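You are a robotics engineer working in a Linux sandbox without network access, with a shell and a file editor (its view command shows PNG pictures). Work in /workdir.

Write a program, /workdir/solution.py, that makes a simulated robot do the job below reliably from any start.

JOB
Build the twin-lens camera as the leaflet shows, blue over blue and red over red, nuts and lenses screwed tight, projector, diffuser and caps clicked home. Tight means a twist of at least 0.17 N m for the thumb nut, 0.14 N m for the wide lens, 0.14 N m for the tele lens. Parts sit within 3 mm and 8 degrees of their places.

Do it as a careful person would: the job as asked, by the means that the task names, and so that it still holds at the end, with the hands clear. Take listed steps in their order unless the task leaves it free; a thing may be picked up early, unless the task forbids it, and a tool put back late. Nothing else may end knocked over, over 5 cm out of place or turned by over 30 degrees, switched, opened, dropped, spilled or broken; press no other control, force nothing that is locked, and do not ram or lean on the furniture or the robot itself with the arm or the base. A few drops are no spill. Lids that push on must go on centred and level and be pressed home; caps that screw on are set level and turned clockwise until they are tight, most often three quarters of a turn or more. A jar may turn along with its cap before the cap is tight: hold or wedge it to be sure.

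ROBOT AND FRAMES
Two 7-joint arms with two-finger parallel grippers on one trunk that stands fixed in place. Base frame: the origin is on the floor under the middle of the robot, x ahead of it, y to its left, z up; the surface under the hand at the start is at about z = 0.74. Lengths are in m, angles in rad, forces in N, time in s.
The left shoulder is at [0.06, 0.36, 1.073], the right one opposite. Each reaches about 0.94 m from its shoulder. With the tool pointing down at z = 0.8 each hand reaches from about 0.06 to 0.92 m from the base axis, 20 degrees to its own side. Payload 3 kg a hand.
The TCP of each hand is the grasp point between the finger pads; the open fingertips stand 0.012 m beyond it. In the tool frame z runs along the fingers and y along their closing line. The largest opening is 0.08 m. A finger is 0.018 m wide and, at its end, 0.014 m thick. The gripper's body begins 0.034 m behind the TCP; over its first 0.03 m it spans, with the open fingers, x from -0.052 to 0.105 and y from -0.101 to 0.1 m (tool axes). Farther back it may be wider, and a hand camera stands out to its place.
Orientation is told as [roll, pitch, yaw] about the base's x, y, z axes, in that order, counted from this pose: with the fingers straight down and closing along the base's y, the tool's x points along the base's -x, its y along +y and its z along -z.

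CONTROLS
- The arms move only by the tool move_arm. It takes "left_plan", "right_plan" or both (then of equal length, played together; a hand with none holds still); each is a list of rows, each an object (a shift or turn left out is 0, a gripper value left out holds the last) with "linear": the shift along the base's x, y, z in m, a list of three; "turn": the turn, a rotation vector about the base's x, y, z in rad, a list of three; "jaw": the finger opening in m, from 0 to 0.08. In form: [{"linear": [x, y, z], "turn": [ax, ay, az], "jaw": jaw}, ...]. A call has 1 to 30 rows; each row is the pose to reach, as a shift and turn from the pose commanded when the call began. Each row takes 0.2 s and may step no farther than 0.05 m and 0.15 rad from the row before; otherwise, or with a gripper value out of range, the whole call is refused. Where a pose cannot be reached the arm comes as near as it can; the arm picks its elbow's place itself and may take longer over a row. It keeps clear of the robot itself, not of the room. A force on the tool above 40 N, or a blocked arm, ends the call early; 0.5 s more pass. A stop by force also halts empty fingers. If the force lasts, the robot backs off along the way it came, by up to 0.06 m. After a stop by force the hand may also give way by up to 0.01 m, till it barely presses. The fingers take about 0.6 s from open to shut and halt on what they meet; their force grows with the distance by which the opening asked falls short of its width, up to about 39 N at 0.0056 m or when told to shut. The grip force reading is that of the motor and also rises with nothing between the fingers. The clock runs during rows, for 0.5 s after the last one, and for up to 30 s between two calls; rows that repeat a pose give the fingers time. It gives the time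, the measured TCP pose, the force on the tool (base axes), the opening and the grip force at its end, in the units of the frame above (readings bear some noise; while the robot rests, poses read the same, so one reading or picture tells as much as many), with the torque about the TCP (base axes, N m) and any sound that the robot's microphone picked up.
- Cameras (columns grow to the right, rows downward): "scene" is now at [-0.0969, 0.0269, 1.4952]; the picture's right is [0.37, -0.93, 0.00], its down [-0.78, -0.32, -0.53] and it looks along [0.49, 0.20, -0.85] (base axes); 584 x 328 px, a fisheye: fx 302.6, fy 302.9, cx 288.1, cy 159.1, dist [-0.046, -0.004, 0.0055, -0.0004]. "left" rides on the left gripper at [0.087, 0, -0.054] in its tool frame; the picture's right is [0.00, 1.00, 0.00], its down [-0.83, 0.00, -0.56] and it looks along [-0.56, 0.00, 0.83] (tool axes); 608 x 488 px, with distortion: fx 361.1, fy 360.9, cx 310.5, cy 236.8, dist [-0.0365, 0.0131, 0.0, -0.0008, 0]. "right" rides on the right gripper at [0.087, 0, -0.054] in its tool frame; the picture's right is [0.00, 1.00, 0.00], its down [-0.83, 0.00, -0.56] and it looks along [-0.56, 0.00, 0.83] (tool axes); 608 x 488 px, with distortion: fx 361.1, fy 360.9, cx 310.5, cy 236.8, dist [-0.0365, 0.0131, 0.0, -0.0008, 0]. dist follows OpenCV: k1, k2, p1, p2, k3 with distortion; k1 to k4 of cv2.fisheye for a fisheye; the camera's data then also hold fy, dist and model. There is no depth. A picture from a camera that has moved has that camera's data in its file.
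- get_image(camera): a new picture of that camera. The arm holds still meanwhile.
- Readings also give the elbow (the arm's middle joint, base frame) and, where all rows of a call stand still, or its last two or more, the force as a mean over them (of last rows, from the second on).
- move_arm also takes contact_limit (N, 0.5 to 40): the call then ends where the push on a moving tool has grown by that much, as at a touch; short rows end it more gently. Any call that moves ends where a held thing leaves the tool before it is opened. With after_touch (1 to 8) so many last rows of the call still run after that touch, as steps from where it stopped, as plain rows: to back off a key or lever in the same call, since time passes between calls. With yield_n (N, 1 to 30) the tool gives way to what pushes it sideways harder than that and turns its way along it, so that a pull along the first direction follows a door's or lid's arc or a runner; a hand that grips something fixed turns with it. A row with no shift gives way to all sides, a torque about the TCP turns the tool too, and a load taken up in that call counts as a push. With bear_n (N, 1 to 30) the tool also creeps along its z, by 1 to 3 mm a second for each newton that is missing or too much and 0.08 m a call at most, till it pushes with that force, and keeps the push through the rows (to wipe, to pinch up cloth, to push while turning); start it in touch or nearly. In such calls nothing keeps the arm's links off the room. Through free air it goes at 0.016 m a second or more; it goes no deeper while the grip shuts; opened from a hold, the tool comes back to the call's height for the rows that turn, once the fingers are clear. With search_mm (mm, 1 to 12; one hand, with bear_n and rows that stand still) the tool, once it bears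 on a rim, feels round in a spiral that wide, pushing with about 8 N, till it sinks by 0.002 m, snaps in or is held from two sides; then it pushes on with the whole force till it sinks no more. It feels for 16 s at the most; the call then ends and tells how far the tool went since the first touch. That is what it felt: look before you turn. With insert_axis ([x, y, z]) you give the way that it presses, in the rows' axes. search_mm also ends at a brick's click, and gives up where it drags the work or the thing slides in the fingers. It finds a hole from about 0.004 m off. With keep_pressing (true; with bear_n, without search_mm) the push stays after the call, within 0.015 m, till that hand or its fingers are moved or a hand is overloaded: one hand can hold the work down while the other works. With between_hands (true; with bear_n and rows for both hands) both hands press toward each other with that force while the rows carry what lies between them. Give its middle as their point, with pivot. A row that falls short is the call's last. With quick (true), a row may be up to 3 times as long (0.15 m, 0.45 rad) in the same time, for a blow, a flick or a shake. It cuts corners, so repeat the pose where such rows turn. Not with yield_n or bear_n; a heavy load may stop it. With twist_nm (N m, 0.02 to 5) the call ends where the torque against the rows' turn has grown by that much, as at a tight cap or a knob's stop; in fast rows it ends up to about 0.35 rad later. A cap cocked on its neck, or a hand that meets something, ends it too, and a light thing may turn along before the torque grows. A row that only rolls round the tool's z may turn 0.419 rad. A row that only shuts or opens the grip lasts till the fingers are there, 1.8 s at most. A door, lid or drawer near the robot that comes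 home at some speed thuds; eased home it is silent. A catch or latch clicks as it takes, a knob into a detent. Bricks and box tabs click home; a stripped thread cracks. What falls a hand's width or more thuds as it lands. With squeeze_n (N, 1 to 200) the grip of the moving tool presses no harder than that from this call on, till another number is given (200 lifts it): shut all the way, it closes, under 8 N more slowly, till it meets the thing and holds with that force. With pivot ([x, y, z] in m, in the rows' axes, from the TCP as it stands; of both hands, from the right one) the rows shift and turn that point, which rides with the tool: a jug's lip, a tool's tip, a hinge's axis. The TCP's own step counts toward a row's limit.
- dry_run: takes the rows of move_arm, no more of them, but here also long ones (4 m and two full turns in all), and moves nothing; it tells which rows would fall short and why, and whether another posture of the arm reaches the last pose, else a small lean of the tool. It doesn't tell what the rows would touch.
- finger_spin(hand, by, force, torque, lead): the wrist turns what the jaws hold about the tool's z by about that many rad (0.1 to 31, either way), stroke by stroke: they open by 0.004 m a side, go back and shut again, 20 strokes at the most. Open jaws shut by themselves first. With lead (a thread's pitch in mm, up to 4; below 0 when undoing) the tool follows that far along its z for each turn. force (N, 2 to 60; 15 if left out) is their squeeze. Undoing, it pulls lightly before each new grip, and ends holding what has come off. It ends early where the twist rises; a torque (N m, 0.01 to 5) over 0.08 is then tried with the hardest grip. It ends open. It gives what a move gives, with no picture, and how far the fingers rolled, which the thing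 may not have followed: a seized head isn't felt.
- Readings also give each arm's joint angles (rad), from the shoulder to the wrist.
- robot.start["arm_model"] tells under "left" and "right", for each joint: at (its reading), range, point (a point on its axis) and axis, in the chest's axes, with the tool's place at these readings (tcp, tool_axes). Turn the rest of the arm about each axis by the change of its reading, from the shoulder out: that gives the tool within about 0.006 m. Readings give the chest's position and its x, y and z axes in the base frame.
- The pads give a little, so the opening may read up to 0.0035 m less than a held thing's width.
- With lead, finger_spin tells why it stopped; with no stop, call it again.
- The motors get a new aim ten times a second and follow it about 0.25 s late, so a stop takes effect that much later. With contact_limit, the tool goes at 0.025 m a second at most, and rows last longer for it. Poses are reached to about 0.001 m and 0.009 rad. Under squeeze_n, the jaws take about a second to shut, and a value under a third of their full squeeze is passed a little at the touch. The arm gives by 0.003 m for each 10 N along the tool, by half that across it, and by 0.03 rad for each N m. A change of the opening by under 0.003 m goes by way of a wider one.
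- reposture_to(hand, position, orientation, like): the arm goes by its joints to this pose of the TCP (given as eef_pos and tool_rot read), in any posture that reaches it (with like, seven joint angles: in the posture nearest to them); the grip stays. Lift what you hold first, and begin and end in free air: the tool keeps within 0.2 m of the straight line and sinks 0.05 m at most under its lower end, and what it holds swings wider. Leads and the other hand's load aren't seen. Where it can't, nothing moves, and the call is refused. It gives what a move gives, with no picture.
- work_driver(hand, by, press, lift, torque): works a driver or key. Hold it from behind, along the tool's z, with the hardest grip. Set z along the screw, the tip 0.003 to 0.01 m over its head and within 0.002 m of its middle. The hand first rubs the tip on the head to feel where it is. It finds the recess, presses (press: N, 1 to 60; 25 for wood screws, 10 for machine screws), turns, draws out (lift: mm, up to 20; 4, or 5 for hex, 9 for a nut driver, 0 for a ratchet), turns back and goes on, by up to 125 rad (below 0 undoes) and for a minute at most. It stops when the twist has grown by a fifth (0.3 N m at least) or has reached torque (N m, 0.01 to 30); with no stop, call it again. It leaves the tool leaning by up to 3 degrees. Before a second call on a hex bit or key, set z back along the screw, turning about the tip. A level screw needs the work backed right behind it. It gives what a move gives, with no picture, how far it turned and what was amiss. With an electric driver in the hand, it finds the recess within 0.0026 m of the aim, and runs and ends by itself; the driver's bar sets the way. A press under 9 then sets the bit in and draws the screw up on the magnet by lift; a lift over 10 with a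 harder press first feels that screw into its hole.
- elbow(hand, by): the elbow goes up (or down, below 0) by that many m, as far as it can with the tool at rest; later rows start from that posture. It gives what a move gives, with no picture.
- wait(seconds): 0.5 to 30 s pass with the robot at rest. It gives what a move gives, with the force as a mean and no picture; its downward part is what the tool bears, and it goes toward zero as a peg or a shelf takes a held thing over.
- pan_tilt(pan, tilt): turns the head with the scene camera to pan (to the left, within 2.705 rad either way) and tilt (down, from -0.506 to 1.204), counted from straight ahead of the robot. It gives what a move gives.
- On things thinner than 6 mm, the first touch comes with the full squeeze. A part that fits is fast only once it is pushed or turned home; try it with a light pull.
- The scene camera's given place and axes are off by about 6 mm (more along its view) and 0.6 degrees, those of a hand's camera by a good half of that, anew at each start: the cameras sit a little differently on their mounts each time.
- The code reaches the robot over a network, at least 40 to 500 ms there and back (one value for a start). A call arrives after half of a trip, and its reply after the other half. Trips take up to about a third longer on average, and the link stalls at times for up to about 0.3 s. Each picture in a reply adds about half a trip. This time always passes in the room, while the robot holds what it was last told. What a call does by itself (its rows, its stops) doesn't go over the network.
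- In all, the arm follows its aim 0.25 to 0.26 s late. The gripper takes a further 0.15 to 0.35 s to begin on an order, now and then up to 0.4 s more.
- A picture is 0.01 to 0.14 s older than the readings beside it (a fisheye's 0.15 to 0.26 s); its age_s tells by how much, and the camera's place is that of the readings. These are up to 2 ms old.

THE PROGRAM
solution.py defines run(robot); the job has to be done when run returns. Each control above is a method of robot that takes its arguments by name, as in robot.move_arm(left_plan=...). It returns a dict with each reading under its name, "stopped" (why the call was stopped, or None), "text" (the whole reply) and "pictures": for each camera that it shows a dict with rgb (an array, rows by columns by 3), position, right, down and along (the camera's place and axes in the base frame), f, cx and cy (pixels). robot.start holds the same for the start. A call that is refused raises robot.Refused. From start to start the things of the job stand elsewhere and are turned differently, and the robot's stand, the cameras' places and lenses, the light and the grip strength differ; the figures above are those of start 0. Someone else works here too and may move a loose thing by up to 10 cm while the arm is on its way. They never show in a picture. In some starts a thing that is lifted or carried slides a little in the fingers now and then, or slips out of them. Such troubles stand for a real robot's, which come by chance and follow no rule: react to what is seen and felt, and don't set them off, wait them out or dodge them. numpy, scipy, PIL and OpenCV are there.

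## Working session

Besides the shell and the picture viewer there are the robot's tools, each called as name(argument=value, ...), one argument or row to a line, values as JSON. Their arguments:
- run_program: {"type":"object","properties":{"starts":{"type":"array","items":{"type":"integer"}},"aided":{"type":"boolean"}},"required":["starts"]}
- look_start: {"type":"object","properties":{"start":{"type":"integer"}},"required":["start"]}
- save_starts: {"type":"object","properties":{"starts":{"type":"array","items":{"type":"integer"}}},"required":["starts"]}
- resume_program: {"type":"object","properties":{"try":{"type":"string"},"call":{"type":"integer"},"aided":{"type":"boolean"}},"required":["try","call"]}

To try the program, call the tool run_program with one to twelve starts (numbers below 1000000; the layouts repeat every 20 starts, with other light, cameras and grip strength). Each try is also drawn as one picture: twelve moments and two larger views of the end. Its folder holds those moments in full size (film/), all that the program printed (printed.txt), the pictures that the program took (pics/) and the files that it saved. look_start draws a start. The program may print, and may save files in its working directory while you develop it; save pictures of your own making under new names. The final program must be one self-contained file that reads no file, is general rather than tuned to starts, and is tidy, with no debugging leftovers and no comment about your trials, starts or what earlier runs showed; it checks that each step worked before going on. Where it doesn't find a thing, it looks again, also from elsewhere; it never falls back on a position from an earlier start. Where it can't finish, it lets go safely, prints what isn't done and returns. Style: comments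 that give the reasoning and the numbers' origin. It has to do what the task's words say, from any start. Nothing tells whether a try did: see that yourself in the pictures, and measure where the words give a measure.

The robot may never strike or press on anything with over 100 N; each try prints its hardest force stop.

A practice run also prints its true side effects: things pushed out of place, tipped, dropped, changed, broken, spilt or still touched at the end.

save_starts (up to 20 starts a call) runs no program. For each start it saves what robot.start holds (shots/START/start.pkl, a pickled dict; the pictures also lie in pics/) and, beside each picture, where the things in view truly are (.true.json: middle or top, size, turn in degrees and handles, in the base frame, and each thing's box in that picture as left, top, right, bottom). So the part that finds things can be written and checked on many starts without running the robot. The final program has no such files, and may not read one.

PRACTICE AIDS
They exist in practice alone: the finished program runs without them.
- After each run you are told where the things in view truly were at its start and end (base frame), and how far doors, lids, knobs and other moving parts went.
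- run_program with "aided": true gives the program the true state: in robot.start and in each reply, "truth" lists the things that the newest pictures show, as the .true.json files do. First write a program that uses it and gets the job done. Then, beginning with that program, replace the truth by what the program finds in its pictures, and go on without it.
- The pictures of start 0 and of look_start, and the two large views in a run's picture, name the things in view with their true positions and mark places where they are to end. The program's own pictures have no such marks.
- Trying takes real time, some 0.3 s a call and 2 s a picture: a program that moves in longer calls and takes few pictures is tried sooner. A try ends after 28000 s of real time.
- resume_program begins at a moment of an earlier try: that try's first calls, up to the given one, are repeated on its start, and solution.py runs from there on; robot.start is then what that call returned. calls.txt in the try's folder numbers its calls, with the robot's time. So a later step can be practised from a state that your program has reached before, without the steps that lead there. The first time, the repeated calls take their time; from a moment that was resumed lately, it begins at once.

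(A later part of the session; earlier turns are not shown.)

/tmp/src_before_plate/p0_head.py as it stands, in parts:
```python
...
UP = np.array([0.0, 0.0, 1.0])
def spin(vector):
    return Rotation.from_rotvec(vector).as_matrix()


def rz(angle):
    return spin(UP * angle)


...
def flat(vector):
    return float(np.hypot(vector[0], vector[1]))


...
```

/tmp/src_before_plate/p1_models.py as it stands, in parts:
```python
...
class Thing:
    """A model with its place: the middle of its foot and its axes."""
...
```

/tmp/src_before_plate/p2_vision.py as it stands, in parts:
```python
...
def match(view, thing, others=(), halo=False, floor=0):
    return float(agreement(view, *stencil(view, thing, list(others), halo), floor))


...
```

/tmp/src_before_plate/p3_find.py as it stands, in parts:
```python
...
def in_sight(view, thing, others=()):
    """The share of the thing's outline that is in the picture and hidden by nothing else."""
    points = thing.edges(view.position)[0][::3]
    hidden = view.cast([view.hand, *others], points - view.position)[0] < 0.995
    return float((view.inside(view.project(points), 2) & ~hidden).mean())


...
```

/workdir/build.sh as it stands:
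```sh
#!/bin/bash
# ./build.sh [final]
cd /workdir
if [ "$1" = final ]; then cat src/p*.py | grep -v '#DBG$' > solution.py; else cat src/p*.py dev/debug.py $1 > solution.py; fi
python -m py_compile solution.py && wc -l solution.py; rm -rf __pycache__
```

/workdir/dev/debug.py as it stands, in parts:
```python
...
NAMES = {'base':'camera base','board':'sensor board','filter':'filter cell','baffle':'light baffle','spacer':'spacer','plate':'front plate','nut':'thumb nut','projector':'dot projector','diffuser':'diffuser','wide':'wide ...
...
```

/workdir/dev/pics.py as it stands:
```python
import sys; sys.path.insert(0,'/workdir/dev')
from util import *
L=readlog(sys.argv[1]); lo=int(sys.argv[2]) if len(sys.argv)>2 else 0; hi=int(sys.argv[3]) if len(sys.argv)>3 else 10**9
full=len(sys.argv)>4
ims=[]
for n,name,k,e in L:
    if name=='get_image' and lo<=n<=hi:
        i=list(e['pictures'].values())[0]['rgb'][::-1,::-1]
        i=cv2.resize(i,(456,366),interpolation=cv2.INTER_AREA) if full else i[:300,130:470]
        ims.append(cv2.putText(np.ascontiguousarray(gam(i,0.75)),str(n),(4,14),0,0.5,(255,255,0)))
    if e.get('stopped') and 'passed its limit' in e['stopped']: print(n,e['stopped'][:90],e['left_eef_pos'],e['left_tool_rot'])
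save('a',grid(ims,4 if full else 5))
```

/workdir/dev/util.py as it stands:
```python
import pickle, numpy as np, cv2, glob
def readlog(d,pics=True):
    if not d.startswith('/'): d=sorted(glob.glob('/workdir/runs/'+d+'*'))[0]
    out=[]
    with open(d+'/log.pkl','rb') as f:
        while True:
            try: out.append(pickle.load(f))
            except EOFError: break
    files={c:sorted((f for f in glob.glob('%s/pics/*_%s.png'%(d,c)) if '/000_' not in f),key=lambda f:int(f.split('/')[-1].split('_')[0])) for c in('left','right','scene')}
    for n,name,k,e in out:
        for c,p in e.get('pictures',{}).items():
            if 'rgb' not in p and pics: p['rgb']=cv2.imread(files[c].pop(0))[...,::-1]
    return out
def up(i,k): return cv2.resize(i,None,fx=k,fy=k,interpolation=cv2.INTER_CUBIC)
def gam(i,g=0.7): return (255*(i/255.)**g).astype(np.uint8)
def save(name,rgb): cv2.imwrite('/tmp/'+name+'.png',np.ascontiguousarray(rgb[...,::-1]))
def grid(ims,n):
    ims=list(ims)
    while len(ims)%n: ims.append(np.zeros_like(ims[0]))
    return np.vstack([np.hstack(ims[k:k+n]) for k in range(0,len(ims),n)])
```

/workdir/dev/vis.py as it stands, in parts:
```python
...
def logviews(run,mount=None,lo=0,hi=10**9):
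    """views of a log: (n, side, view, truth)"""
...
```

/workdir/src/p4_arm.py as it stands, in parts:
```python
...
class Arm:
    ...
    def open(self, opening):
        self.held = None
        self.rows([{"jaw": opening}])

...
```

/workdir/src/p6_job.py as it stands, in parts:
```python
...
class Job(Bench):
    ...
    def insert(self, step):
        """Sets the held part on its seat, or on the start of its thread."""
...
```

```bash
cd /workdir; sed -n '/== nut/,$p' runs/053_start189/printed.txt | grep -v -e unwind -e '  work' | cut -c1-130 | uniq | head -64; grep -n -A32 "^def fit(" src/p2_vision.py; grep -n -A10 "^def in_sight" src/*.py; cd dev; ./py pics.py 053_start189 1160 1210 full
```

```text
[575 808s] == nut -98
[575 808s]   shift right nut 0 [ 0.  0. 45.] 23.6 [0. 0. 1.]
[579 817s]   pick nut [0.1 0.5 0. ] 0.98 T[-0.2 -0.2 -0. ]
[582 819s]   pick nut [0.2 0.1 0. ] 1.0 T[-0.4 -0.3 -0. ]
[592 828s]   pick nut [0.2 0.6 0. ] 0.97 T[-0.6 -0.9 -0. ]
[592 828s]   held [-1.6  0.2 19.1] 0.0226 T[-0.6 -0.9 -0. ]
[593 829s]   set down right nut [629.5 -90.7 759.1] [  0.    0.  156.4] 0.0 True
[602 848s]   pick nut [ 0.1 -0.4  0. ] 0.97 T[ 0.4  0.4 -0. ]
[605 850s]   pick nut [0.3 0.  0. ] 0.98 T[ 0.1  0.4 -0. ]
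[615 858s]   pick nut [-0.4 -0.3  0. ] 0.98 T[ 0.6  0.7 -0. ]
[615 858s]   held [ 0.3  0.2 18. ] 0.023 T[ 0.6  0.7 -0. ]
[618 866s] INJECTED at row 18 of 24
[618 866s]   STOP injected slip [510.1   5.7 840.6  -0.3   0.    5.6]
nut: the nut left the fingers
[630 888s] seek nut [628.  14.] 0.89 [627.3  14.6 746.8] 180 T[-0.3  0.4  0.2]tilt180
[630 888s]   shift left nut 180 [  0.  -17.2 -90. ] 23.6 [52.1 67.3  0. ]
[633 904s]   pick edges nut [-0.1 -0.2  0. ] 0.57 T[-0.2  0.6  0.2]tilt180
[636 906s]   pick edges nut [-0.3 -0.5  0. ] 0.4 T[0.1 1.1 0.2]tilt180
[644 913s]   held [-1.4 -0.4  2.3] 0.0231 T[1.1 1.1 0.2]tilt180
[645 914s]   set down left nut [418.5 196.9 762.3] [   0.    51.6 -137.2] 0.69 False
[664 951s] seek nut [416. 202.] 0.69 [416.8 199.7 752.1] 96 T[ 0.2  1.3 -0.1]tilt90
[664 951s]   shift left nut 96 [   0.   -22.9 -134.9] 23.6 [48.7 58.9  1. ]
[668 966s]   pick edges nut [-0.1  0.3  0. ] 0.64 T[ 0.3  1.  -0.1]tilt90
[671 968s]   pick edges nut [0. 0. 0.] 0.58 T[ 0.3  1.  -0.1]tilt90
[681 978s]   held [-9.8  1.   7.8] 0.0228 T[ 0.3  1.  -0.1]tilt90
[682 979s]   set down left nut [413.9 199.3 759.1] [ 0.  48.7 33.4] 0.59 True
[701 1019s] seek nut [412. 202.] 0.92 [412.8 200.7 746.9] 0 T[0.2 0.3 0.1]
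[704 1032s]   pick nut [0. 0. 0.] 0.99 T[ 0.1  0.3 -0. ]
[707 1034s]   pick nut [ 0.3 -0.4  0. ] 0.99 T[-0.2  0.8 -0. ]
[714 1040s]   pick nut [0.3 0.1 0. ] 1.0 T[-0.5  0.7 -0. ]
[714 1040s]   held [-0.3  0.1 17.8] 0.0234 T[-0.5  0.7 -0. ]
[717 1047s] INJECTED at row 13 of 19
[717 1047s]   STOP injected slip [458.4  57.9 841.7   0.1  -0.1  42.3]
nut: the nut left the fingers
[729 1070s] seek nut [452.  86.] 0.91 [451.7  85.8 747.5] 0 T[ 0.3  0.2 -0.5]
[729 1070s]   shift right nut 0 [  0.   17.2 112.5] 23.6 [17.2  0.   1. ]
[736 1095s]   pick nut [-0.3 -0.   0. ] 1.0 T[ 0.6  0.2 -0. ]
[739 1097s]   pick nut [-0.2  0.1  0. ] 0.99 T[ 0.8  0.1 -0. ]
[749 1106s]   pick nut [-0.   0.2  0. ] 0.0 T[ 0.8 -0.  -0. ]
[749 1106s]   pick edges nut [0. 0. 0.] 0.89 T[ 0.8 -0.  -0. ]
[749 1106s]   held [-5.9  0.  19.5] 0.0231 T[ 0.8 -0.  -0. ]
[750 1107s]   set down right nut [427.9 130.4 760.4] [ 0.  17.8 98.1] 0.01 True
[761 1128s]   pick nut [-0.1 -0.4  0. ] 0.99 T[ 0.2 -0.4 -0. ]
[764 1130s]   pick nut [ 0.1 -0.3  0. ] 1.0 T[ 0.1 -0.1 -0. ]
[769 1135s]   pick nut [0.2 0.3 0. ] 0.99 T[-0.1  0.6 -0. ]
[769 1135s]   held [ 0.3 -0.  17.8] 0.0231 T[-0.1  0.6 -0. ]
[772 1142s] INJECTED at row 16 of 21
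[772 1142s]   STOP injected slip [463.9  44.7 844.5   0.5   0.2  50.2]
nut: the nut left the fingers
[784 1166s] seek nut [456.  70.] 0.85 [456.9  68.  747.4] 180 T[ 0.1 -0.  -0.4]tilt180
[784 1166s]   shift right wide 0 [ 0.  0. 90.] 39.8 [0. 0. 1.]
[788 1193s]   pick wide [-0.2  1.7  0. ] 0.96 T[ 0.6 -0.7 -0.2]
[791 1195s]   pick wide [ 0.1 -0.   0. ] 0.95 T[ 0.5 -0.7 -0.2]
[800 1204s]   pick wide [-0.3  0.4  0. ] 0.82 T[ 0.8 -1.1 -0.2]
[800 1204s]   held [ 0.6  0.2 32.8] 0.0394 T[ 0.8 -1.1 -0.2]
[801 1206s]   set down right wide [552.  158.6 772.8] [ 0.   0.  91.5] 0.01 True
[805 1213s]   shift right nut 180 [  0.   22.9 105. ] 23.6 [-30.9 117.7   0. ]
[810 1220s]   pick edges nut [0.2 0.2 0. ] 0.96 T[-0.2 -0.3 -0.4]tilt180
[813 1222s]   pick edges nut [0. 0. 0.] 0 T[-0.2 -0.3 -0.4]tilt180
[825 1245s] seek nut [456.  70.] 0.91 [457.   68.1 747.4] 180 T[-0.  -0.1 -0.4]tilt180
[825 1245s]   shift right nut 180 [  0.   22.9 105. ] 23.6 [-30.9 117.7   0. ]
[831 1268s]   pick edges nut [0.1 0.  0. ] 0.95 T[-0.1 -0.1 -0.4]tilt180
[834 1270s]   pick edges nut [0. 0. 0.] 0 T[-0.1 -0.1 -0.4]tilt180
[848 1297s] seek nut [456.  70.] 0.93 [457.  68. 747.] 180 T[-0. -0.  0.]tilt180
221:def fit(views, thing, spread, others=(), axes=np.eye(3), widths=(4, 2, 1.5)):
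222-    """Moves the thing onto the pictures' edges.
223-
224-    spread gives the prior deviation of three shifts and three turns along axes; 0 holds one
225-    fixed. Returns the moved thing and the share of its edges that lie within a pixel.
226-    """
227-    def placed(x):
228-        return thing.moved(axes @ x[:3], axes @ x[3:])
229-
230-    x, share = np.zeros(6), 0
231-    for width in widths:
232-        edges = [find_edges(view, placed(x), list(others), width) for view in views]
233-        if sum(len(e.points) for e in edges) < 8:
234-            return placed(x), 0
235-        local = [placed(x).local(e.points) for e in edges]
236-
237-        def residuals(x):
238-            return misses(views, edges, map(placed(x).point, local))
239-
240-        x = solve(residuals, spread, x)
241-        share = (abs(residuals(x)) < 1).sum() / sum(e.expected for e in edges)
242-    return placed(x), share
243-
244-
245-def slope_tensor(view):
246-    """For each pixel, the three terms of the squared slope along a direction: xx, xy and yy."""
247-    smooth = cv2.GaussianBlur(view.rgb, (0, 0), 1)
248-    across, down = (cv2.Sobel(smooth, -1, *order) / 8 for order in ((1, 0), (0, 1)))
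249-    return np.stack([across * across, 2 * across * down, down * down], -1).sum(2)
250-
251-
252-def squares(directions):
253-    """The weights of those three terms for each of the directions."""
src/p3_find.py:37:def in_sight(view, thing, others=()):
src/p3_find.py-38-    """The share of the thing's outline that is in the picture and hidden by nothing else."""
src/p3_find.py-39-    points = thing.edges(view.position)[0][::3]
src/p3_find.py-40-    hidden = view.cast([view.hand, *others], points - view.position)[0] < 0.995
src/p3_find.py-41-    return float((view.inside(view.project(points), 2) & ~hidden).mean())
src/p3_find.py-42-
src/p3_find.py-43-
src/p3_find.py-44-def spread_of(thing, shift=3 * MM, turn=0.05):
src/p3_find.py-45-    """The prior for a thing that stands level at a known height."""
src/p3_find.py-46-    return shift, shift, 0, 0, 0, turn if thing.kind in KEYED else 0
src/p3_find.py-47-
```

```bash
cd /workdir; for s in 185 186 187 188 190; do echo "# $s: $(grep -c INJECTED runs/053_start$s/printed.txt)"; grep -E '^[a-z ]+: ' runs/053_start$s/printed.txt | tr '\n' ';'; echo; done
```

```text
# 185: 4
wide: the wide left the fingers;wide: the wide left the fingers;wide: the wide left the fingers;wide: the wide left the fingers;
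# 186: 3
nut: the nut left the fingers;diffuser: the diffuser left the fingers;tele: the tele left the fingers;
# 187: 4
nut: the nut left the fingers;nut: the nut left the fingers;nut: the nut left the fingers;nut: the nut left the fingers;nut: the nut left the fingers;nut: the nut left the fingers;
# 188: 3
nut: the nut left the fingers;nut: the nut left the fingers;nut: the nut left the fingers;
# 190: 4
nut: the nut left the fingers;nut: the nut left the fingers;wide: the wide left the fingers;wide: the wide left the fingers;
```

View /tmp/a.png

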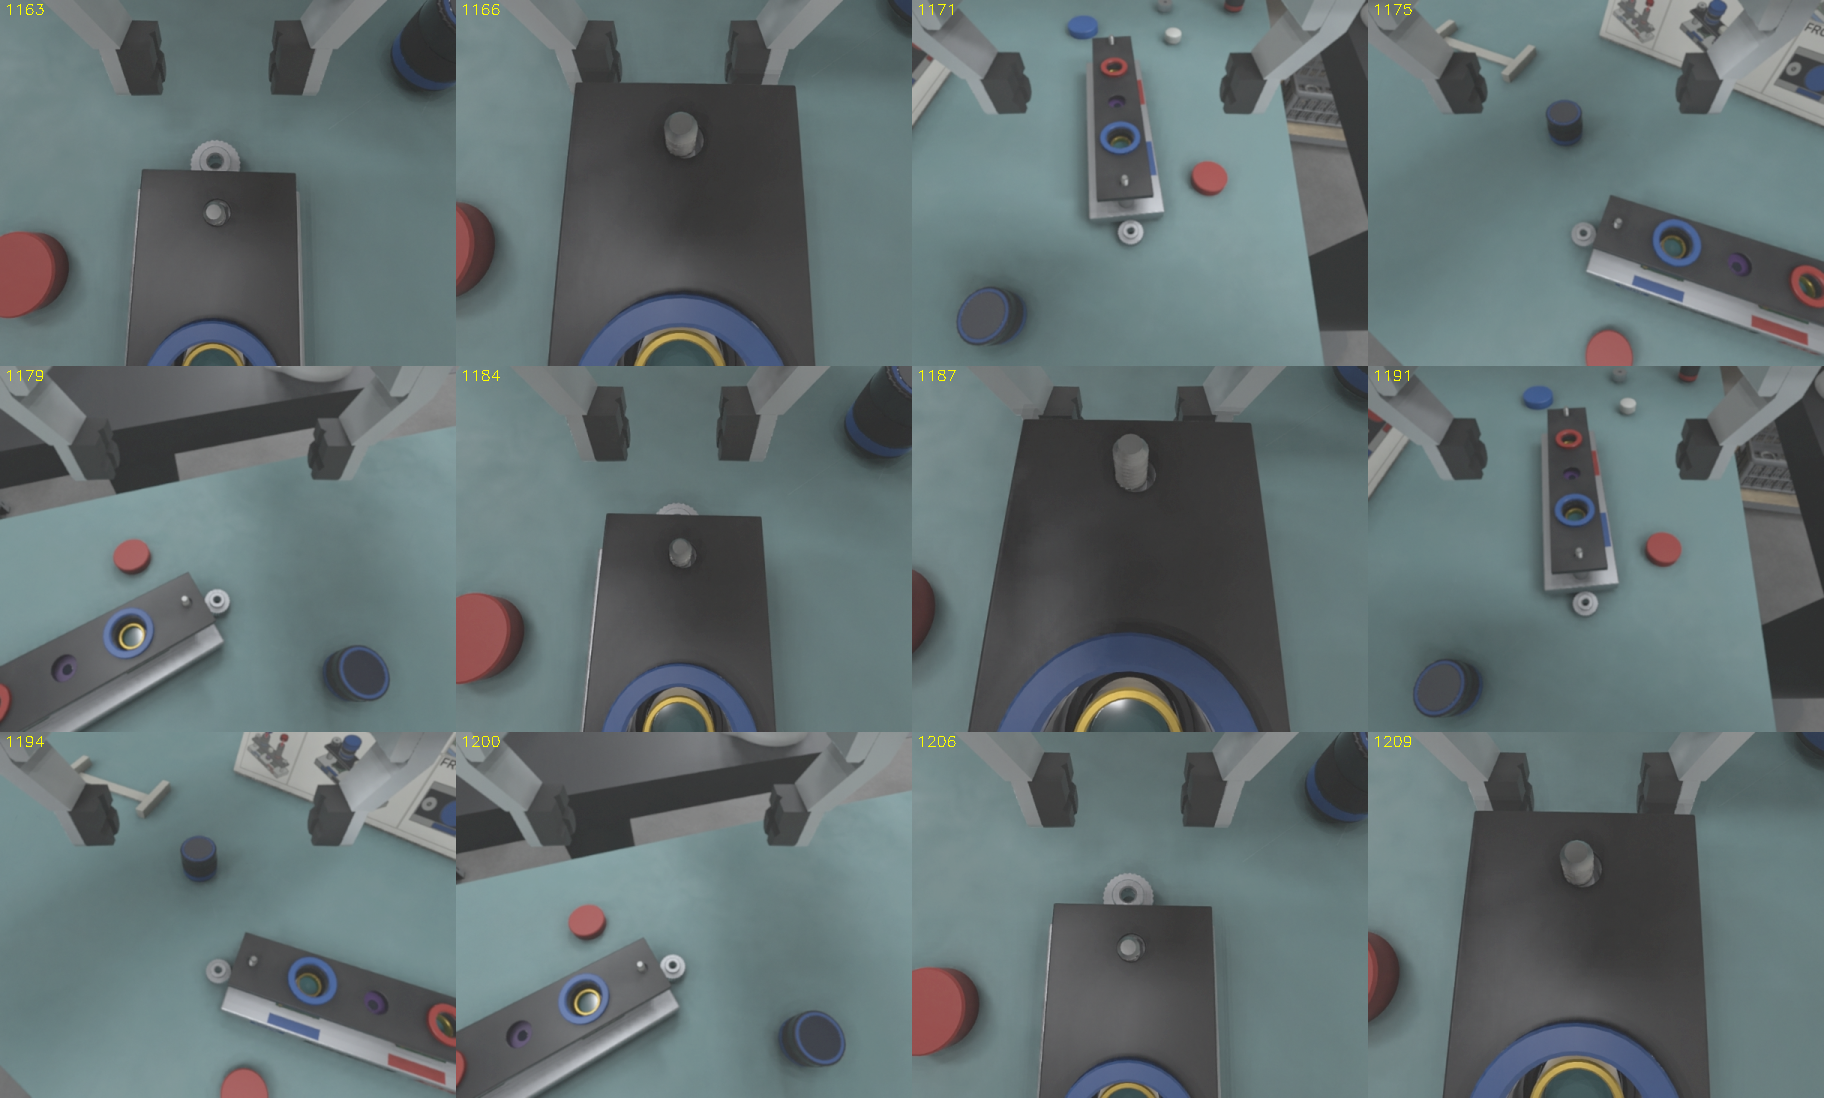

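```bash
cd /workdir; ./build.sh >/dev/null; cd dev; cat > /tmp/t.py <<'E'
import sys,re; sys.path.insert(0,'/workdir/dev')
from vis import *
V={v.n:v for v in logviews('053_start189')}
work=[Thing('base',[.49,-.055,.74],rz(np.radians(-76))),Thing('plate',[.49,-.054,.788],rz(np.radians(-76)))]
nut=Thing('nut',[.457,.068,.754],spin([np.pi,0,0]))
print([(n,round(in_sight(V[n],nut,work),2)) for n in (1163,1166,1184,1187,1206,1209)])
from collections import defaultdict
R=defaultdict(list)
for run in ('053_start188',):
    V={v.n:v for v in logviews(run)}
    for l in open('/workdir/runs/'+run+'/printed.txt'):
        m=re.match(r'\[(\d+) \d+s\]   pick ([a-z ]+) \[',l)
        if m and 'edges' not in m[2]:
            v=V[int(m[1])]; k=m[2]
            T=[t for t in v.truth if t['name']==NAMES[k]]
            if not T: continue
            t=min(T,key=lambda t:flat(np.array(t['centre'])-v.hand.position))
            p=Thing(k,UP); p=Thing(k,np.array(t['centre'])-UP*p.height/2,rz(np.radians(t['yaw'])))
            R[k].append(round(in_sight(v,p,[]),2))
for k in R: print(k,R[k][:9])
E
./py /tmp/t.py; cd ..; ./build.sh final
```

```text
[(1163, 0.65), (1166, 0.04), (1184, 0.28), (1187, 0.0), (1206, 0.7), (1209, 0.04)]
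board [1.0, 1.0, 0.71, 1.0, 1.0, 0.69]
filter [1.0, 1.0, 0.87, 1.0, 1.0, 0.88]
baffle [1.0, 1.0, 0.91, 1.0, 1.0, 0.84]
projector [1.0, 1.0, 0.82]
spacer [1.0, 1.0, 0.68, 1.0, 1.0, 0.71, 1.0, 1.0, 0.71]
plate [0.88, 0.85, 0.62]
nut [1.0, 1.0, 0.85, 1.0, 1.0, 0.83, 1.0, 1.0, 0.83]
diffuser [1.0, 1.0, 0.84, 1.0, 1.0, 0.87]
wide [1.0, 1.0, 0.97, 1.0, 1.0, 0.97]
tele [1.0, 1.0, 0.95]
blue cap [1.0, 1.0, 0.97, 1.0, 1.0, 0.96]
red cap [1.0, 1.0, 0.95]
2040 solution.py
```

run_program(
  starts=[220,221,222,223,224,225,226,227,228,229],
)

```text
start 220: the program ran to its end; ended at 1299 s after 887 calls; force stops 0; side effects: none; picture: runs/054_start220/film.png
truly, at the start (base frame, m): camera base middle [0.451, 0.345, 0.771], turned -79.0 degrees; sensor board middle [0.389, 0.515, 0.747], turned 156.0 degrees; filter cell middle [0.673, 0.369, 0.747], turned 92.0 degrees; light baffle middle [0.473, 0.534, 0.751], turned -146.0 degrees; spacer middle [0.642, -0.172, 0.755], turned 45.0 degrees; sensor board middle [0.674, 0.262, 0.747], turned -57.0 degrees; light baffle middle [0.55, 0.546, 0.751], turned 112.0 degrees; spacer middle [0.499, 0.101, 0.755], turned 10.0 degrees; front plate middle [0.655, 0.513, 0.759], turned -88.0 degrees; thumb nut middle [0.548, 0.029, 0.747], turned -106.0 degrees; thumb nut middle [0.583, -0.062, 0.747], turned -129.0 degrees; dot projector middle [0.691, -0.233, 0.753], turned 89.0 degrees; diffuser middle [0.612, 0.235, 0.749], turned 86.0 degrees; wide lens middle [0.701, -0.045, 0.76], turned 91.0 degrees; lens cap middle [0.49, -0.211, 0.746], turned -66.0 degrees; tele lens middle [0.478, -0.009, 0.77], turned 12.0 degrees
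truly, at the end (base frame, m): camera base middle [0.45, 0.338, 0.771], turned -82.0 degrees; spacer middle [0.464, 0.242, 0.773], turned 81.0 degrees; sensor board middle [0.457, 0.289, 0.769], turned -82.0 degrees; front plate middle [0.449, 0.338, 0.793], turned -82.0 degrees; thumb nut middle [0.464, 0.241, 0.801], turned -28.0 degrees; diffuser middle [0.449, 0.338, 0.798], turned 86.0 degrees; wide lens middle [0.442, 0.388, 0.814], turned -91.0 degrees; lens cap middle [0.442, 0.388, 0.831], turned -4.0 degrees; tele lens middle [0.456, 0.289, 0.824], turned -174.0 degrees; lens cap middle [0.456, 0.289, 0.851], turned -87.0 degrees; leaflet middle [0.841, 0.325, 0.873], turned -83.0 degrees; plate rest middle [0.655, 0.513, 0.747], turned -88.0 degrees
The camera is built.

start 221: the program ran to its end; ended at 1287 s after 951 calls; force stops 0; side effects: none; picture: runs/054_start221/film.png
truly, at the start (base frame, m): camera base middle [0.57, 0.047, 0.771], turned -92.0 degrees; sensor board middle [0.484, 0.361, 0.747], turned 110.0 degrees; filter cell middle [0.541, 0.241, 0.747], turned 115.0 degrees; light baffle middle [0.406, 0.118, 0.751], turned -29.0 degrees; spacer middle [0.701, 0.043, 0.755], turned -13.0 degrees; sensor board middle [0.443, 0.44, 0.747], turned -153.0 degrees; filter cell middle [0.651, 0.083, 0.747], turned -154.0 degrees; light baffle middle [0.487, 0.108, 0.751], turned -102.0 degrees; spacer middle [0.692, -0.133, 0.755], turned -95.0 degrees; front plate middle [0.696, 0.358, 0.759], turned -77.0 degrees; thumb nut middle [0.374, -0.148, 0.747], turned -164.0 degrees; thumb nut middle [0.627, -0.103, 0.747], turned -30.0 degrees; dot projector middle [0.445, 0.049, 0.753], turned 57.0 degrees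; diffuser middle [0.464, -0.101, 0.749], turned -105.0 degrees; wide lens middle [0.601, -0.18, 0.76], turned 128.0 degrees; lens cap middle [0.685, -0.283, 0.746], turned -79.0 degrees
truly, at the end (base frame, m): camera base middle [0.567, 0.046, 0.771], turned -93.0 degrees; spacer middle [0.561, -0.051, 0.773], turned -149.0 degrees; front plate middle [0.567, 0.046, 0.793], turned -94.0 degrees; thumb nut middle [0.561, -0.051, 0.801], turned -46.0 degrees; diffuser middle [0.567, 0.046, 0.798], turned -85.0 degrees; wide lens middle [0.57, 0.096, 0.814], turned -57.0 degrees; lens cap middle [0.57, 0.096, 0.831], turned -71.0 degrees; tele lens middle [0.564, -0.004, 0.824], turned 50.0 degrees; lens cap middle [0.564, -0.004, 0.851], turned -123.0 degrees; plate rest middle [0.696, 0.358, 0.747], turned -77.0 degrees
The camera is built.

start 222: the program ran to its end; ended at 1391 s after 909 calls; force stops 0; side effects: none; picture: runs/054_start222/film.png
truly, at the start (base frame, m): camera base middle [0.484, 0.245, 0.771], turned -105.0 degrees; sensor board middle [0.443, 0.429, 0.747], turned 73.0 degrees; filter cell middle [0.599, 0.229, 0.747], turned 171.0 degrees; light baffle middle [0.336, 0.528, 0.751], turned 57.0 degrees; spacer middle [0.465, -0.205, 0.755], turned 1.0 degrees; sensor board middle [0.412, 0.071, 0.747], turned 9.0 degrees; filter cell middle [0.467, 0.546, 0.747], turned 57.0 degrees; light baffle middle [0.506, 0.63, 0.751], turned -47.0 degrees; spacer middle [0.654, 0.106, 0.755], turned 145.0 degrees; front plate middle [0.614, 0.527, 0.759], turned -71.0 degrees; thumb nut middle [0.655, 0.215, 0.747], turned -151.0 degrees; thumb nut middle [0.498, 0.053, 0.747], turned 60.0 degrees; dot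 projector middle [0.385, -0.051, 0.753], turned -178.0 degrees; diffuser middle [0.664, -0.052, 0.749], turned 13.0 degrees; wide lens middle [0.498, -0.111, 0.76], turned 101.0 degrees; lens cap middle [0.322, -0.098, 0.746], turned 119.0 degrees
truly, at the end (base frame, m): camera base middle [0.482, 0.239, 0.771], turned -107.0 degrees; sensor board middle [0.497, 0.287, 0.769], turned 73.0 degrees; light baffle middle [0.497, 0.287, 0.775], turned 25.0 degrees; sensor board middle [0.467, 0.192, 0.769], turned 73.0 degrees; light baffle middle [0.468, 0.192, 0.775], turned -118.0 degrees; front plate middle [0.482, 0.239, 0.793], turned -107.0 degrees; thumb nut middle [0.51, 0.333, 0.801], turned -67.0 degrees; thumb nut middle [0.454, 0.145, 0.801], turned -156.0 degrees; diffuser middle [0.482, 0.239, 0.798], turned 63.0 degrees; wide lens middle [0.496, 0.286, 0.814], turned -80.0 degrees; lens cap middle [0.496, 0.286, 0.831], turned 176.0 degrees; tele lens middle [0.467, 0.191, 0.824], turned 158.0 degrees; lens cap middle [0.467, 0.191, 0.851], turned 108.0 degrees; plate rest middle [0.614, 0.527, 0.747], turned -71.0 degrees; leaflet middle [0.82, 0.223, 0.873], turned -91.0 degrees
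baffle: the baffle left the fingers
The camera is built.

start 223: the program ran to its end; ended at 1870 s after 998 calls; force stops 0; side effects: none; picture: runs/054_start223/film.png
truly, at the start (base frame, m): camera base middle [0.595, 0.089, 0.771], turned -86.0 degrees; sensor board middle [0.444, 0.315, 0.747], turned -51.0 degrees; filter cell middle [0.545, 0.325, 0.747], turned -168.0 degrees; light baffle middle [0.445, 0.127, 0.751], turned 73.0 degrees; sensor board middle [0.495, -0.018, 0.747], turned -79.0 degrees; light baffle middle [0.552, 0.395, 0.751], turned -67.0 degrees; spacer middle [0.753, -0.15, 0.755], turned -162.0 degrees; front plate middle [0.656, 0.335, 0.759], turned -84.0 degrees; thumb nut middle [0.515, -0.336, 0.747], turned -165.0 degrees; thumb nut middle [0.642, -0.067, 0.747], turned 121.0 degrees; dot projector middle [0.581, -0.377, 0.753], turned -16.0 degrees; diffuser middle [0.653, -0.121, 0.749], turned 164.0 degrees; wide lens middle [0.802, -0.316, 0.76], turned 61.0 degrees; lens cap middle [0.523, -0.159, 0.746], turned 171.0 degrees; tele lens middle [0.401, -0.195, 0.77], turned 162.0 degrees; lens cap middle [0.393, 0.193, 0.746], turned -19.0 degrees
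truly, at the end (base frame, m): camera base middle [0.586, 0.088, 0.771], turned -83.0 degrees; spacer middle [0.598, -0.008, 0.773], turned -93.0 degrees; front plate middle [0.586, 0.089, 0.793], turned -83.0 degrees; thumb nut middle [0.598, -0.009, 0.801], turned 38.0 degrees; thumb nut middle [0.573, 0.185, 0.801], turned 142.0 degrees; diffuser middle [0.586, 0.089, 0.798], turned -177.0 degrees; wide lens middle [0.58, 0.138, 0.814], turned -86.0 degrees; lens cap middle [0.58, 0.138, 0.831], turned -168.0 degrees; tele lens middle [0.592, 0.039, 0.824], turned -23.0 degrees; lens cap middle [0.592, 0.039, 0.851], turned -26.0 degrees; plate rest middle [0.656, 0.335, 0.747], turned -84.0 degrees
The camera is built.

start 224: the program ran to its end; ended at 1626 s after 902 calls; force stops 0; side effects: none; picture: runs/054_start224/film.png
truly, at the start (base frame, m): camera base middle [0.545, 0.241, 0.771], turned -88.0 degrees; sensor board middle [0.378, 0.169, 0.747], turned 50.0 degrees; filter cell middle [0.692, 0.386, 0.747], turned -10.0 degrees; light baffle middle [0.401, 0.467, 0.751], turned 80.0 degrees; spacer middle [0.685, 0.119, 0.755], turned 92.0 degrees; sensor board middle [0.473, 0.673, 0.747], turned 81.0 degrees; filter cell middle [0.685, 0.25, 0.747], turned -127.0 degrees; light baffle middle [0.407, 0.347, 0.751], turned 36.0 degrees; spacer middle [0.531, -0.076, 0.755], turned 63.0 degrees; front plate middle [0.579, 0.527, 0.759], turned -101.0 degrees; thumb nut middle [0.577, 0.092, 0.747], turned 111.0 degrees; thumb nut middle [0.399, -0.068, 0.747], turned 46.0 degrees; dot projector middle [0.476, 0.12, 0.753], turned 3.0 degrees; diffuser middle [0.576, -0.212, 0.749], turned 8.0 degrees; wide lens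 middle [0.614, -0.287, 0.76], turned -166.0 degrees; lens cap middle [0.458, -0.02, 0.746], turned 0.0 degrees
truly, at the end (base frame, m): camera base middle [0.541, 0.233, 0.771], turned -91.0 degrees; spacer middle [0.54, 0.136, 0.773], turned 80.0 degrees; front plate middle [0.541, 0.233, 0.793], turned -91.0 degrees; thumb nut middle [0.54, 0.135, 0.801], turned -180.0 degrees; diffuser middle [0.541, 0.233, 0.798], turned 31.0 degrees; wide lens middle [0.542, 0.283, 0.814], turned -67.0 degrees; lens cap middle [0.542, 0.283, 0.831], turned 30.0 degrees; tele lens middle [0.54, 0.183, 0.824], turned 175.0 degrees; lens cap middle [0.54, 0.183, 0.851], turned -123.0 degrees; plate rest middle [0.579, 0.527, 0.747], turned -101.0 degrees; leaflet middle [0.872, 0.298, 0.873], turned -84.0 degrees
The camera is built.

start 225: the program ran to its end; ended at 1309 s after 838 calls; force stops 0; side effects: none; picture: runs/054_start225/film.png
truly, at the start (base frame, m): camera base middle [0.533, 0.24, 0.771], turned -172.0 degrees; sensor board middle [0.628, 0.372, 0.747], turned -64.0 degrees; filter cell middle [0.453, 0.48, 0.747], turned 35.0 degrees; light baffle middle [0.447, 0.381, 0.751], turned -33.0 degrees; spacer middle [0.573, 0.043, 0.755], turned -165.0 degrees; sensor board middle [0.592, 0.119, 0.747], turned -105.0 degrees; filter cell middle [0.512, 0.631, 0.747], turned -33.0 degrees; light baffle middle [0.54, 0.565, 0.751], turned -65.0 degrees; spacer middle [0.618, -0.173, 0.755], turned 72.0 degrees; front plate middle [0.64, 0.535, 0.759], turned -73.0 degrees; thumb nut middle [0.43, 0.053, 0.747], turned 6.0 degrees; dot projector middle [0.631, 0.042, 0.753], turned -142.0 degrees; wide lens middle [0.553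, 0.37, 0.76], turned -84.0 degrees; lens cap middle [0.689, 0.033, 0.746], turned 5.0 degrees; tele lens middle [0.747, 0.205, 0.77], turned -122.0 degrees; lens cap middle [0.467, 0.138, 0.746], turned -14.0 degrees
truly, at the end (base frame, m): camera base middle [0.516, 0.237, 0.771], turned -174.0 degrees; sensor board middle [0.466, 0.232, 0.769], turned 5.0 degrees; light baffle middle [0.566, 0.241, 0.775], turned 32.0 degrees; spacer middle [0.613, 0.246, 0.773], turned -102.0 degrees; sensor board middle [0.566, 0.241, 0.769], turned 5.0 degrees; light baffle middle [0.466, 0.232, 0.775], turned -38.0 degrees; spacer middle [0.419, 0.228, 0.773], turned 141.0 degrees; front plate middle [0.516, 0.237, 0.793], turned -175.0 degrees; thumb nut middle [0.613, 0.246, 0.801], turned 139.0 degrees; thumb nut middle [0.418, 0.228, 0.801], turned 96.0 degrees; dot projector middle [0.516, 0.237, 0.773], turned -121.0 degrees; diffuser middle [0.516, 0.237, 0.798], turned -8.0 degrees; wide lens middle [0.566, 0.241, 0.814], turned 32.0 degrees; lens cap middle [0.566, 0.241, 0.831], turned 33.0 degrees; tele lens middle [0.467, 0.232, 0.824], turned 18.0 degrees; lens cap middle [0.467, 0.232, 0.851], turned -39.0 degrees
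The camera is built.

start 226: the program ran to its end; ended at 1564 s after 941 calls; force stops 0; side effects: none; picture: runs/054_start226/film.png
truly, at the start (base frame, m): camera base middle [0.602, 0.13, 0.771], turned -96.0 degrees; sensor board middle [0.435, 0.285, 0.747], turned -72.0 degrees; filter cell middle [0.489, 0.502, 0.747], turned 70.0 degrees; light baffle middle [0.367, 0.284, 0.751], turned 87.0 degrees; sensor board middle [0.721, 0.071, 0.747], turned -14.0 degrees; filter cell middle [0.526, 0.236, 0.747], turned 99.0 degrees; light baffle middle [0.5, 0.318, 0.751], turned 43.0 degrees; spacer middle [0.482, 0.116, 0.755], turned 91.0 degrees; front plate middle [0.579, 0.408, 0.759], turned -87.0 degrees; thumb nut middle [0.408, 0.006, 0.747], turned 159.0 degrees; thumb nut middle [0.593, -0.082, 0.747], turned 155.0 degrees; dot projector middle [0.402, 0.177, 0.753], turned -2.0 degrees; diffuser middle [0.391, -0.212, 0.749], turned -82.0 degrees; wide lens middle [0.734, -0.222, 0.76], turned 150.0 degrees; lens cap middle [0.581, -0.175, 0.746], turned -57.0 degrees; tele lens middle [0.469, -0.256, 0.77], turned 144.0 degrees
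truly, at the end (base frame, m): camera base middle [0.594, 0.127, 0.771], turned -95.0 degrees; spacer middle [0.586, 0.03, 0.773], turned 140.0 degrees; front plate middle [0.594, 0.127, 0.793], turned -95.0 degrees; thumb nut middle [0.586, 0.03, 0.801], turned -120.0 degrees; diffuser middle [0.594, 0.127, 0.798], turned 19.0 degrees; wide lens middle [0.598, 0.177, 0.814], turned -25.0 degrees; lens cap middle [0.598, 0.177, 0.831], turned -31.0 degrees; tele lens middle [0.589, 0.077, 0.824], turned -43.0 degrees; lens cap middle [0.589, 0.077, 0.851], turned -64.0 degrees; plate rest middle [0.579, 0.408, 0.747], turned -87.0 degrees
The camera is built.

start 227: the program ran to its end; ended at 1755 s after 1329 calls; force stops 0; side effects: none; picture: runs/054_start227/film.png
truly, at the start (base frame, m): camera base middle [0.562, 0.229, 0.771], turned 1.0 degrees; sensor board middle [0.403, 0.056, 0.747], turned -107.0 degrees; light baffle middle [0.461, 0.353, 0.751], turned 10.0 degrees; spacer middle [0.501, -0.092, 0.755], turned 146.0 degrees; sensor board middle [0.612, 0.111, 0.747], turned -55.0 degrees; light baffle middle [0.384, 0.36, 0.751], turned -130.0 degrees; spacer middle [0.536, 0.423, 0.755], turned -26.0 degrees; front plate middle [0.619, 0.467, 0.759], turned -85.0 degrees; thumb nut middle [0.512, 0.102, 0.747], turned -104.0 degrees; thumb nut middle [0.325, -0.162, 0.747], turned 128.0 degrees; dot projector middle [0.653, -0.196, 0.753], turned 65.0 degrees; diffuser middle [0.336, 0.002, 0.749], turned 178.0 degrees; wide lens middle [0.424, -0.076, 0.76], turned -161.0 degrees; lens cap middle [0.389, 0.18, 0.746], turned 138.0 degrees; tele lens middle [0.424, -0.217, 0.77], turned -46.0 degrees; lens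 cap middle [0.521, -0.034, 0.746], turned 36.0 degrees
truly, at the end (base frame, m): camera base middle [0.56, 0.231, 0.771], turned -1.0 degrees; sensor board middle [0.61, 0.23, 0.769], turned -1.0 degrees; light baffle middle [0.511, 0.232, 0.775], turned 59.0 degrees; spacer middle [0.658, 0.229, 0.773], turned -123.0 degrees; sensor board middle [0.511, 0.232, 0.769], turned -1.0 degrees; light baffle middle [0.609, 0.231, 0.775], turned -77.0 degrees; spacer middle [0.462, 0.233, 0.773], turned -29.0 degrees; front plate middle [0.56, 0.23, 0.793], turned -1.0 degrees; thumb nut middle [0.462, 0.232, 0.801], turned -127.0 degrees; thumb nut middle [0.658, 0.229, 0.801], turned -140.0 degrees; dot projector middle [0.56, 0.231, 0.773], turned -173.0 degrees; diffuser middle [0.56, 0.23, 0.798], turned -139.0 degrees; wide lens middle [0.51, 0.231, 0.814], turned 15.0 degrees; lens cap middle [0.51, 0.231, 0.831], turned 97.0 degrees; tele lens middle [0.61, 0.229, 0.824], turned 176.0 degrees; lens cap middle [0.61, 0.229, 0.851], turned 67.0 degrees
projector: the projector left the fingers
The camera is built.

start 228: the program ran to its end; ended at 1851 s after 1002 calls; force stops 0; side effects: none; picture: runs/054_start228/film.png
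truly, at the start (base frame, m): camera base middle [0.545, 0.045, 0.771], turned -97.0 degrees; sensor board middle [0.406, 0.291, 0.747], turned 108.0 degrees; light baffle middle [0.755, 0.434, 0.751], turned 60.0 degrees; spacer middle [0.442, -0.1, 0.755], turned -56.0 degrees; sensor board middle [0.496, 0.206, 0.747], turned 22.0 degrees; filter cell middle [0.524, 0.339, 0.747], turned 165.0 degrees; light baffle middle [0.652, 0.177, 0.751], turned -148.0 degrees; spacer middle [0.717, -0.328, 0.755], turned 2.0 degrees; front plate middle [0.621, 0.377, 0.759], turned -83.0 degrees; thumb nut middle [0.764, -0.277, 0.747], turned -167.0 degrees; thumb nut middle [0.69, 0.075, 0.747], turned 100.0 degrees; dot projector middle [0.631, -0.025, 0.753], turned 76.0 degrees; diffuser middle [0.413, -0.25, 0.749], turned -3.0 degrees; wide lens middle [0.668, -0.184, 0.76], turned 78.0 degrees; lens cap middle [0.524, -0.329, 0.746], turned 67.0 degrees; tele lens middle [0.372, 0.018, 0.77], turned -121.0 degrees
truly, at the end (base frame, m): camera base middle [0.538, 0.048, 0.771], turned -105.0 degrees; sensor board middle [0.525, 0.001, 0.769], turned 75.0 degrees; sensor board middle [0.55, 0.097, 0.769], turned 75.0 degrees; spacer middle [0.513, -0.046, 0.773], turned -95.0 degrees; front plate middle [0.538, 0.048, 0.793], turned -105.0 degrees; thumb nut middle [0.513, -0.046, 0.801], turned 20.0 degrees; diffuser middle [0.538, 0.048, 0.798], turned 48.0 degrees; wide lens middle [0.551, 0.097, 0.814], turned -153.0 degrees; lens cap middle [0.551, 0.097, 0.831], turned 137.0 degrees; tele lens middle [0.526, 0.0, 0.824], turned 26.0 degrees; lens cap middle [0.526, 0.0, 0.851], turned 5.0 degrees; plate rest middle [0.621, 0.377, 0.747], turned -83.0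 degrees
spacer: the spacer left the fingers
The camera is built.

start 229: the program ran to its end; ended at 1619 s after 1083 calls; force stops 0; side effects: none; picture: runs/054_start229/film.png
truly, at the start (base frame, m): camera base middle [0.492, -0.064, 0.771], turned -75.0 degrees; sensor board middle [0.391, 0.121, 0.747], turned -148.0 degrees; filter cell middle [0.736, 0.276, 0.747], turned 78.0 degrees; light baffle middle [0.4, 0.463, 0.751], turned 140.0 degrees; spacer middle [0.558, 0.196, 0.755], turned -59.0 degrees; sensor board middle [0.488, 0.34, 0.747], turned 173.0 degrees; filter cell middle [0.539, 0.241, 0.747], turned -82.0 degrees; light baffle middle [0.394, 0.253, 0.751], turned 25.0 degrees; spacer middle [0.524, -0.223, 0.755], turned -169.0 degrees; front plate middle [0.609, 0.36, 0.759], turned -83.0 degrees; thumb nut middle [0.462, -0.332, 0.747], turned 174.0 degrees; thumb nut middle [0.653, -0.192, 0.747], turned 2.0 degrees; dot projector middle [0.679, -0.027, 0.753], turned -96.0 degrees; diffuser middle [0.442, -0.247, 0.749], turned -58.0 degrees; wide lens middle [0.55, 0.114, 0.76], turned -13.0 degrees; lens cap middle [0.583, -0.254, 0.746], turned -87.0 degrees
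truly, at the end (base frame, m): camera base middle [0.488, -0.065, 0.771], turned -78.0 degrees; spacer middle [0.509, -0.16, 0.773], turned -138.0 degrees; front plate middle [0.488, -0.065, 0.793], turned -78.0 degrees; thumb nut middle [0.509, -0.161, 0.801], turned -165.0 degrees; thumb nut middle [0.467, 0.031, 0.801], turned -76.0 degrees; diffuser middle [0.488, -0.065, 0.798], turned -25.0 degrees; wide lens middle [0.477, -0.016, 0.814], turned 116.0 degrees; lens cap middle [0.477, -0.016, 0.831], turned 42.0 degrees; tele lens middle [0.499, -0.114, 0.824], turned -65.0 degrees; lens cap middle [0.499, -0.114, 0.851], turned 50.0 degrees; plate rest middle [0.609, 0.36, 0.747], turned -83.0 degrees; highlighter middle [0.885, -0.39, 0.749], turned -65.0 degrees
The camera is built.
```

```bash
cd /workdir; cp solution.py dev/final_b.py; ./build.sh >/dev/null; cd dev; ./py ends.py '054_*'; cd ..; cp dev/final_b.py solution.py; cat dev/vis.py | head -8; cat dev/tight.py | head -30
```

```text
import sys; sys.path.insert(0,'/workdir/dev')
from util import *
import json
__name__='vis'
exec(compile(''.join(open(f).read() for f in sorted(glob.glob('/workdir/src/p*.py'))+['/workdir/dev/debug.py']),'/workdir/solution.py','exec'))
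np.set_printoptions(precision=2,suppress=True,linewidth=200)
TOOL0=np.diag([-1.,1,-1])
import util
import sys; sys.path.insert(0,'/workdir/dev')
from util import *
run,name,lo,hi=sys.argv[1],sys.argv[2],int(sys.argv[3]),int(sys.argv[4]); side=sys.argv[5] if len(sys.argv)>5 else 'left'
L=readlog(run,pics=False); y0=None; out=[]
for n,nm,k,e in L:
    if not lo<=n<=hi or side+'_eef_pos' not in e: continue
    p=np.array(e[side+'_eef_pos']); T=[t for t in e['truth'] if t['name']==name]; B=[t for t in e['truth'] if t['name']=='camera base']
    if not T: continue
    t=min(T,key=lambda t:np.linalg.norm(p-t['centre']))
    b=B[0]['yaw'] if B else np.nan
    out.append('%d %s h%.1f part%d base%.0f rel%.0f Mz%.2f F%s op%.1f g%.0f %s'%(n,nm[:4],np.degrees(e[side+'_tool_rot'][2]),t['yaw'],b,t['yaw']-b,e[side+'_moment'][2],np.round(e[side+'_ft_force']).astype(int).tolist(),e[side+'_opening']*1000,e[side+'_grasp_force'],'STOP' if e['stopped'] else ''))
print('\n'.join(out))
```

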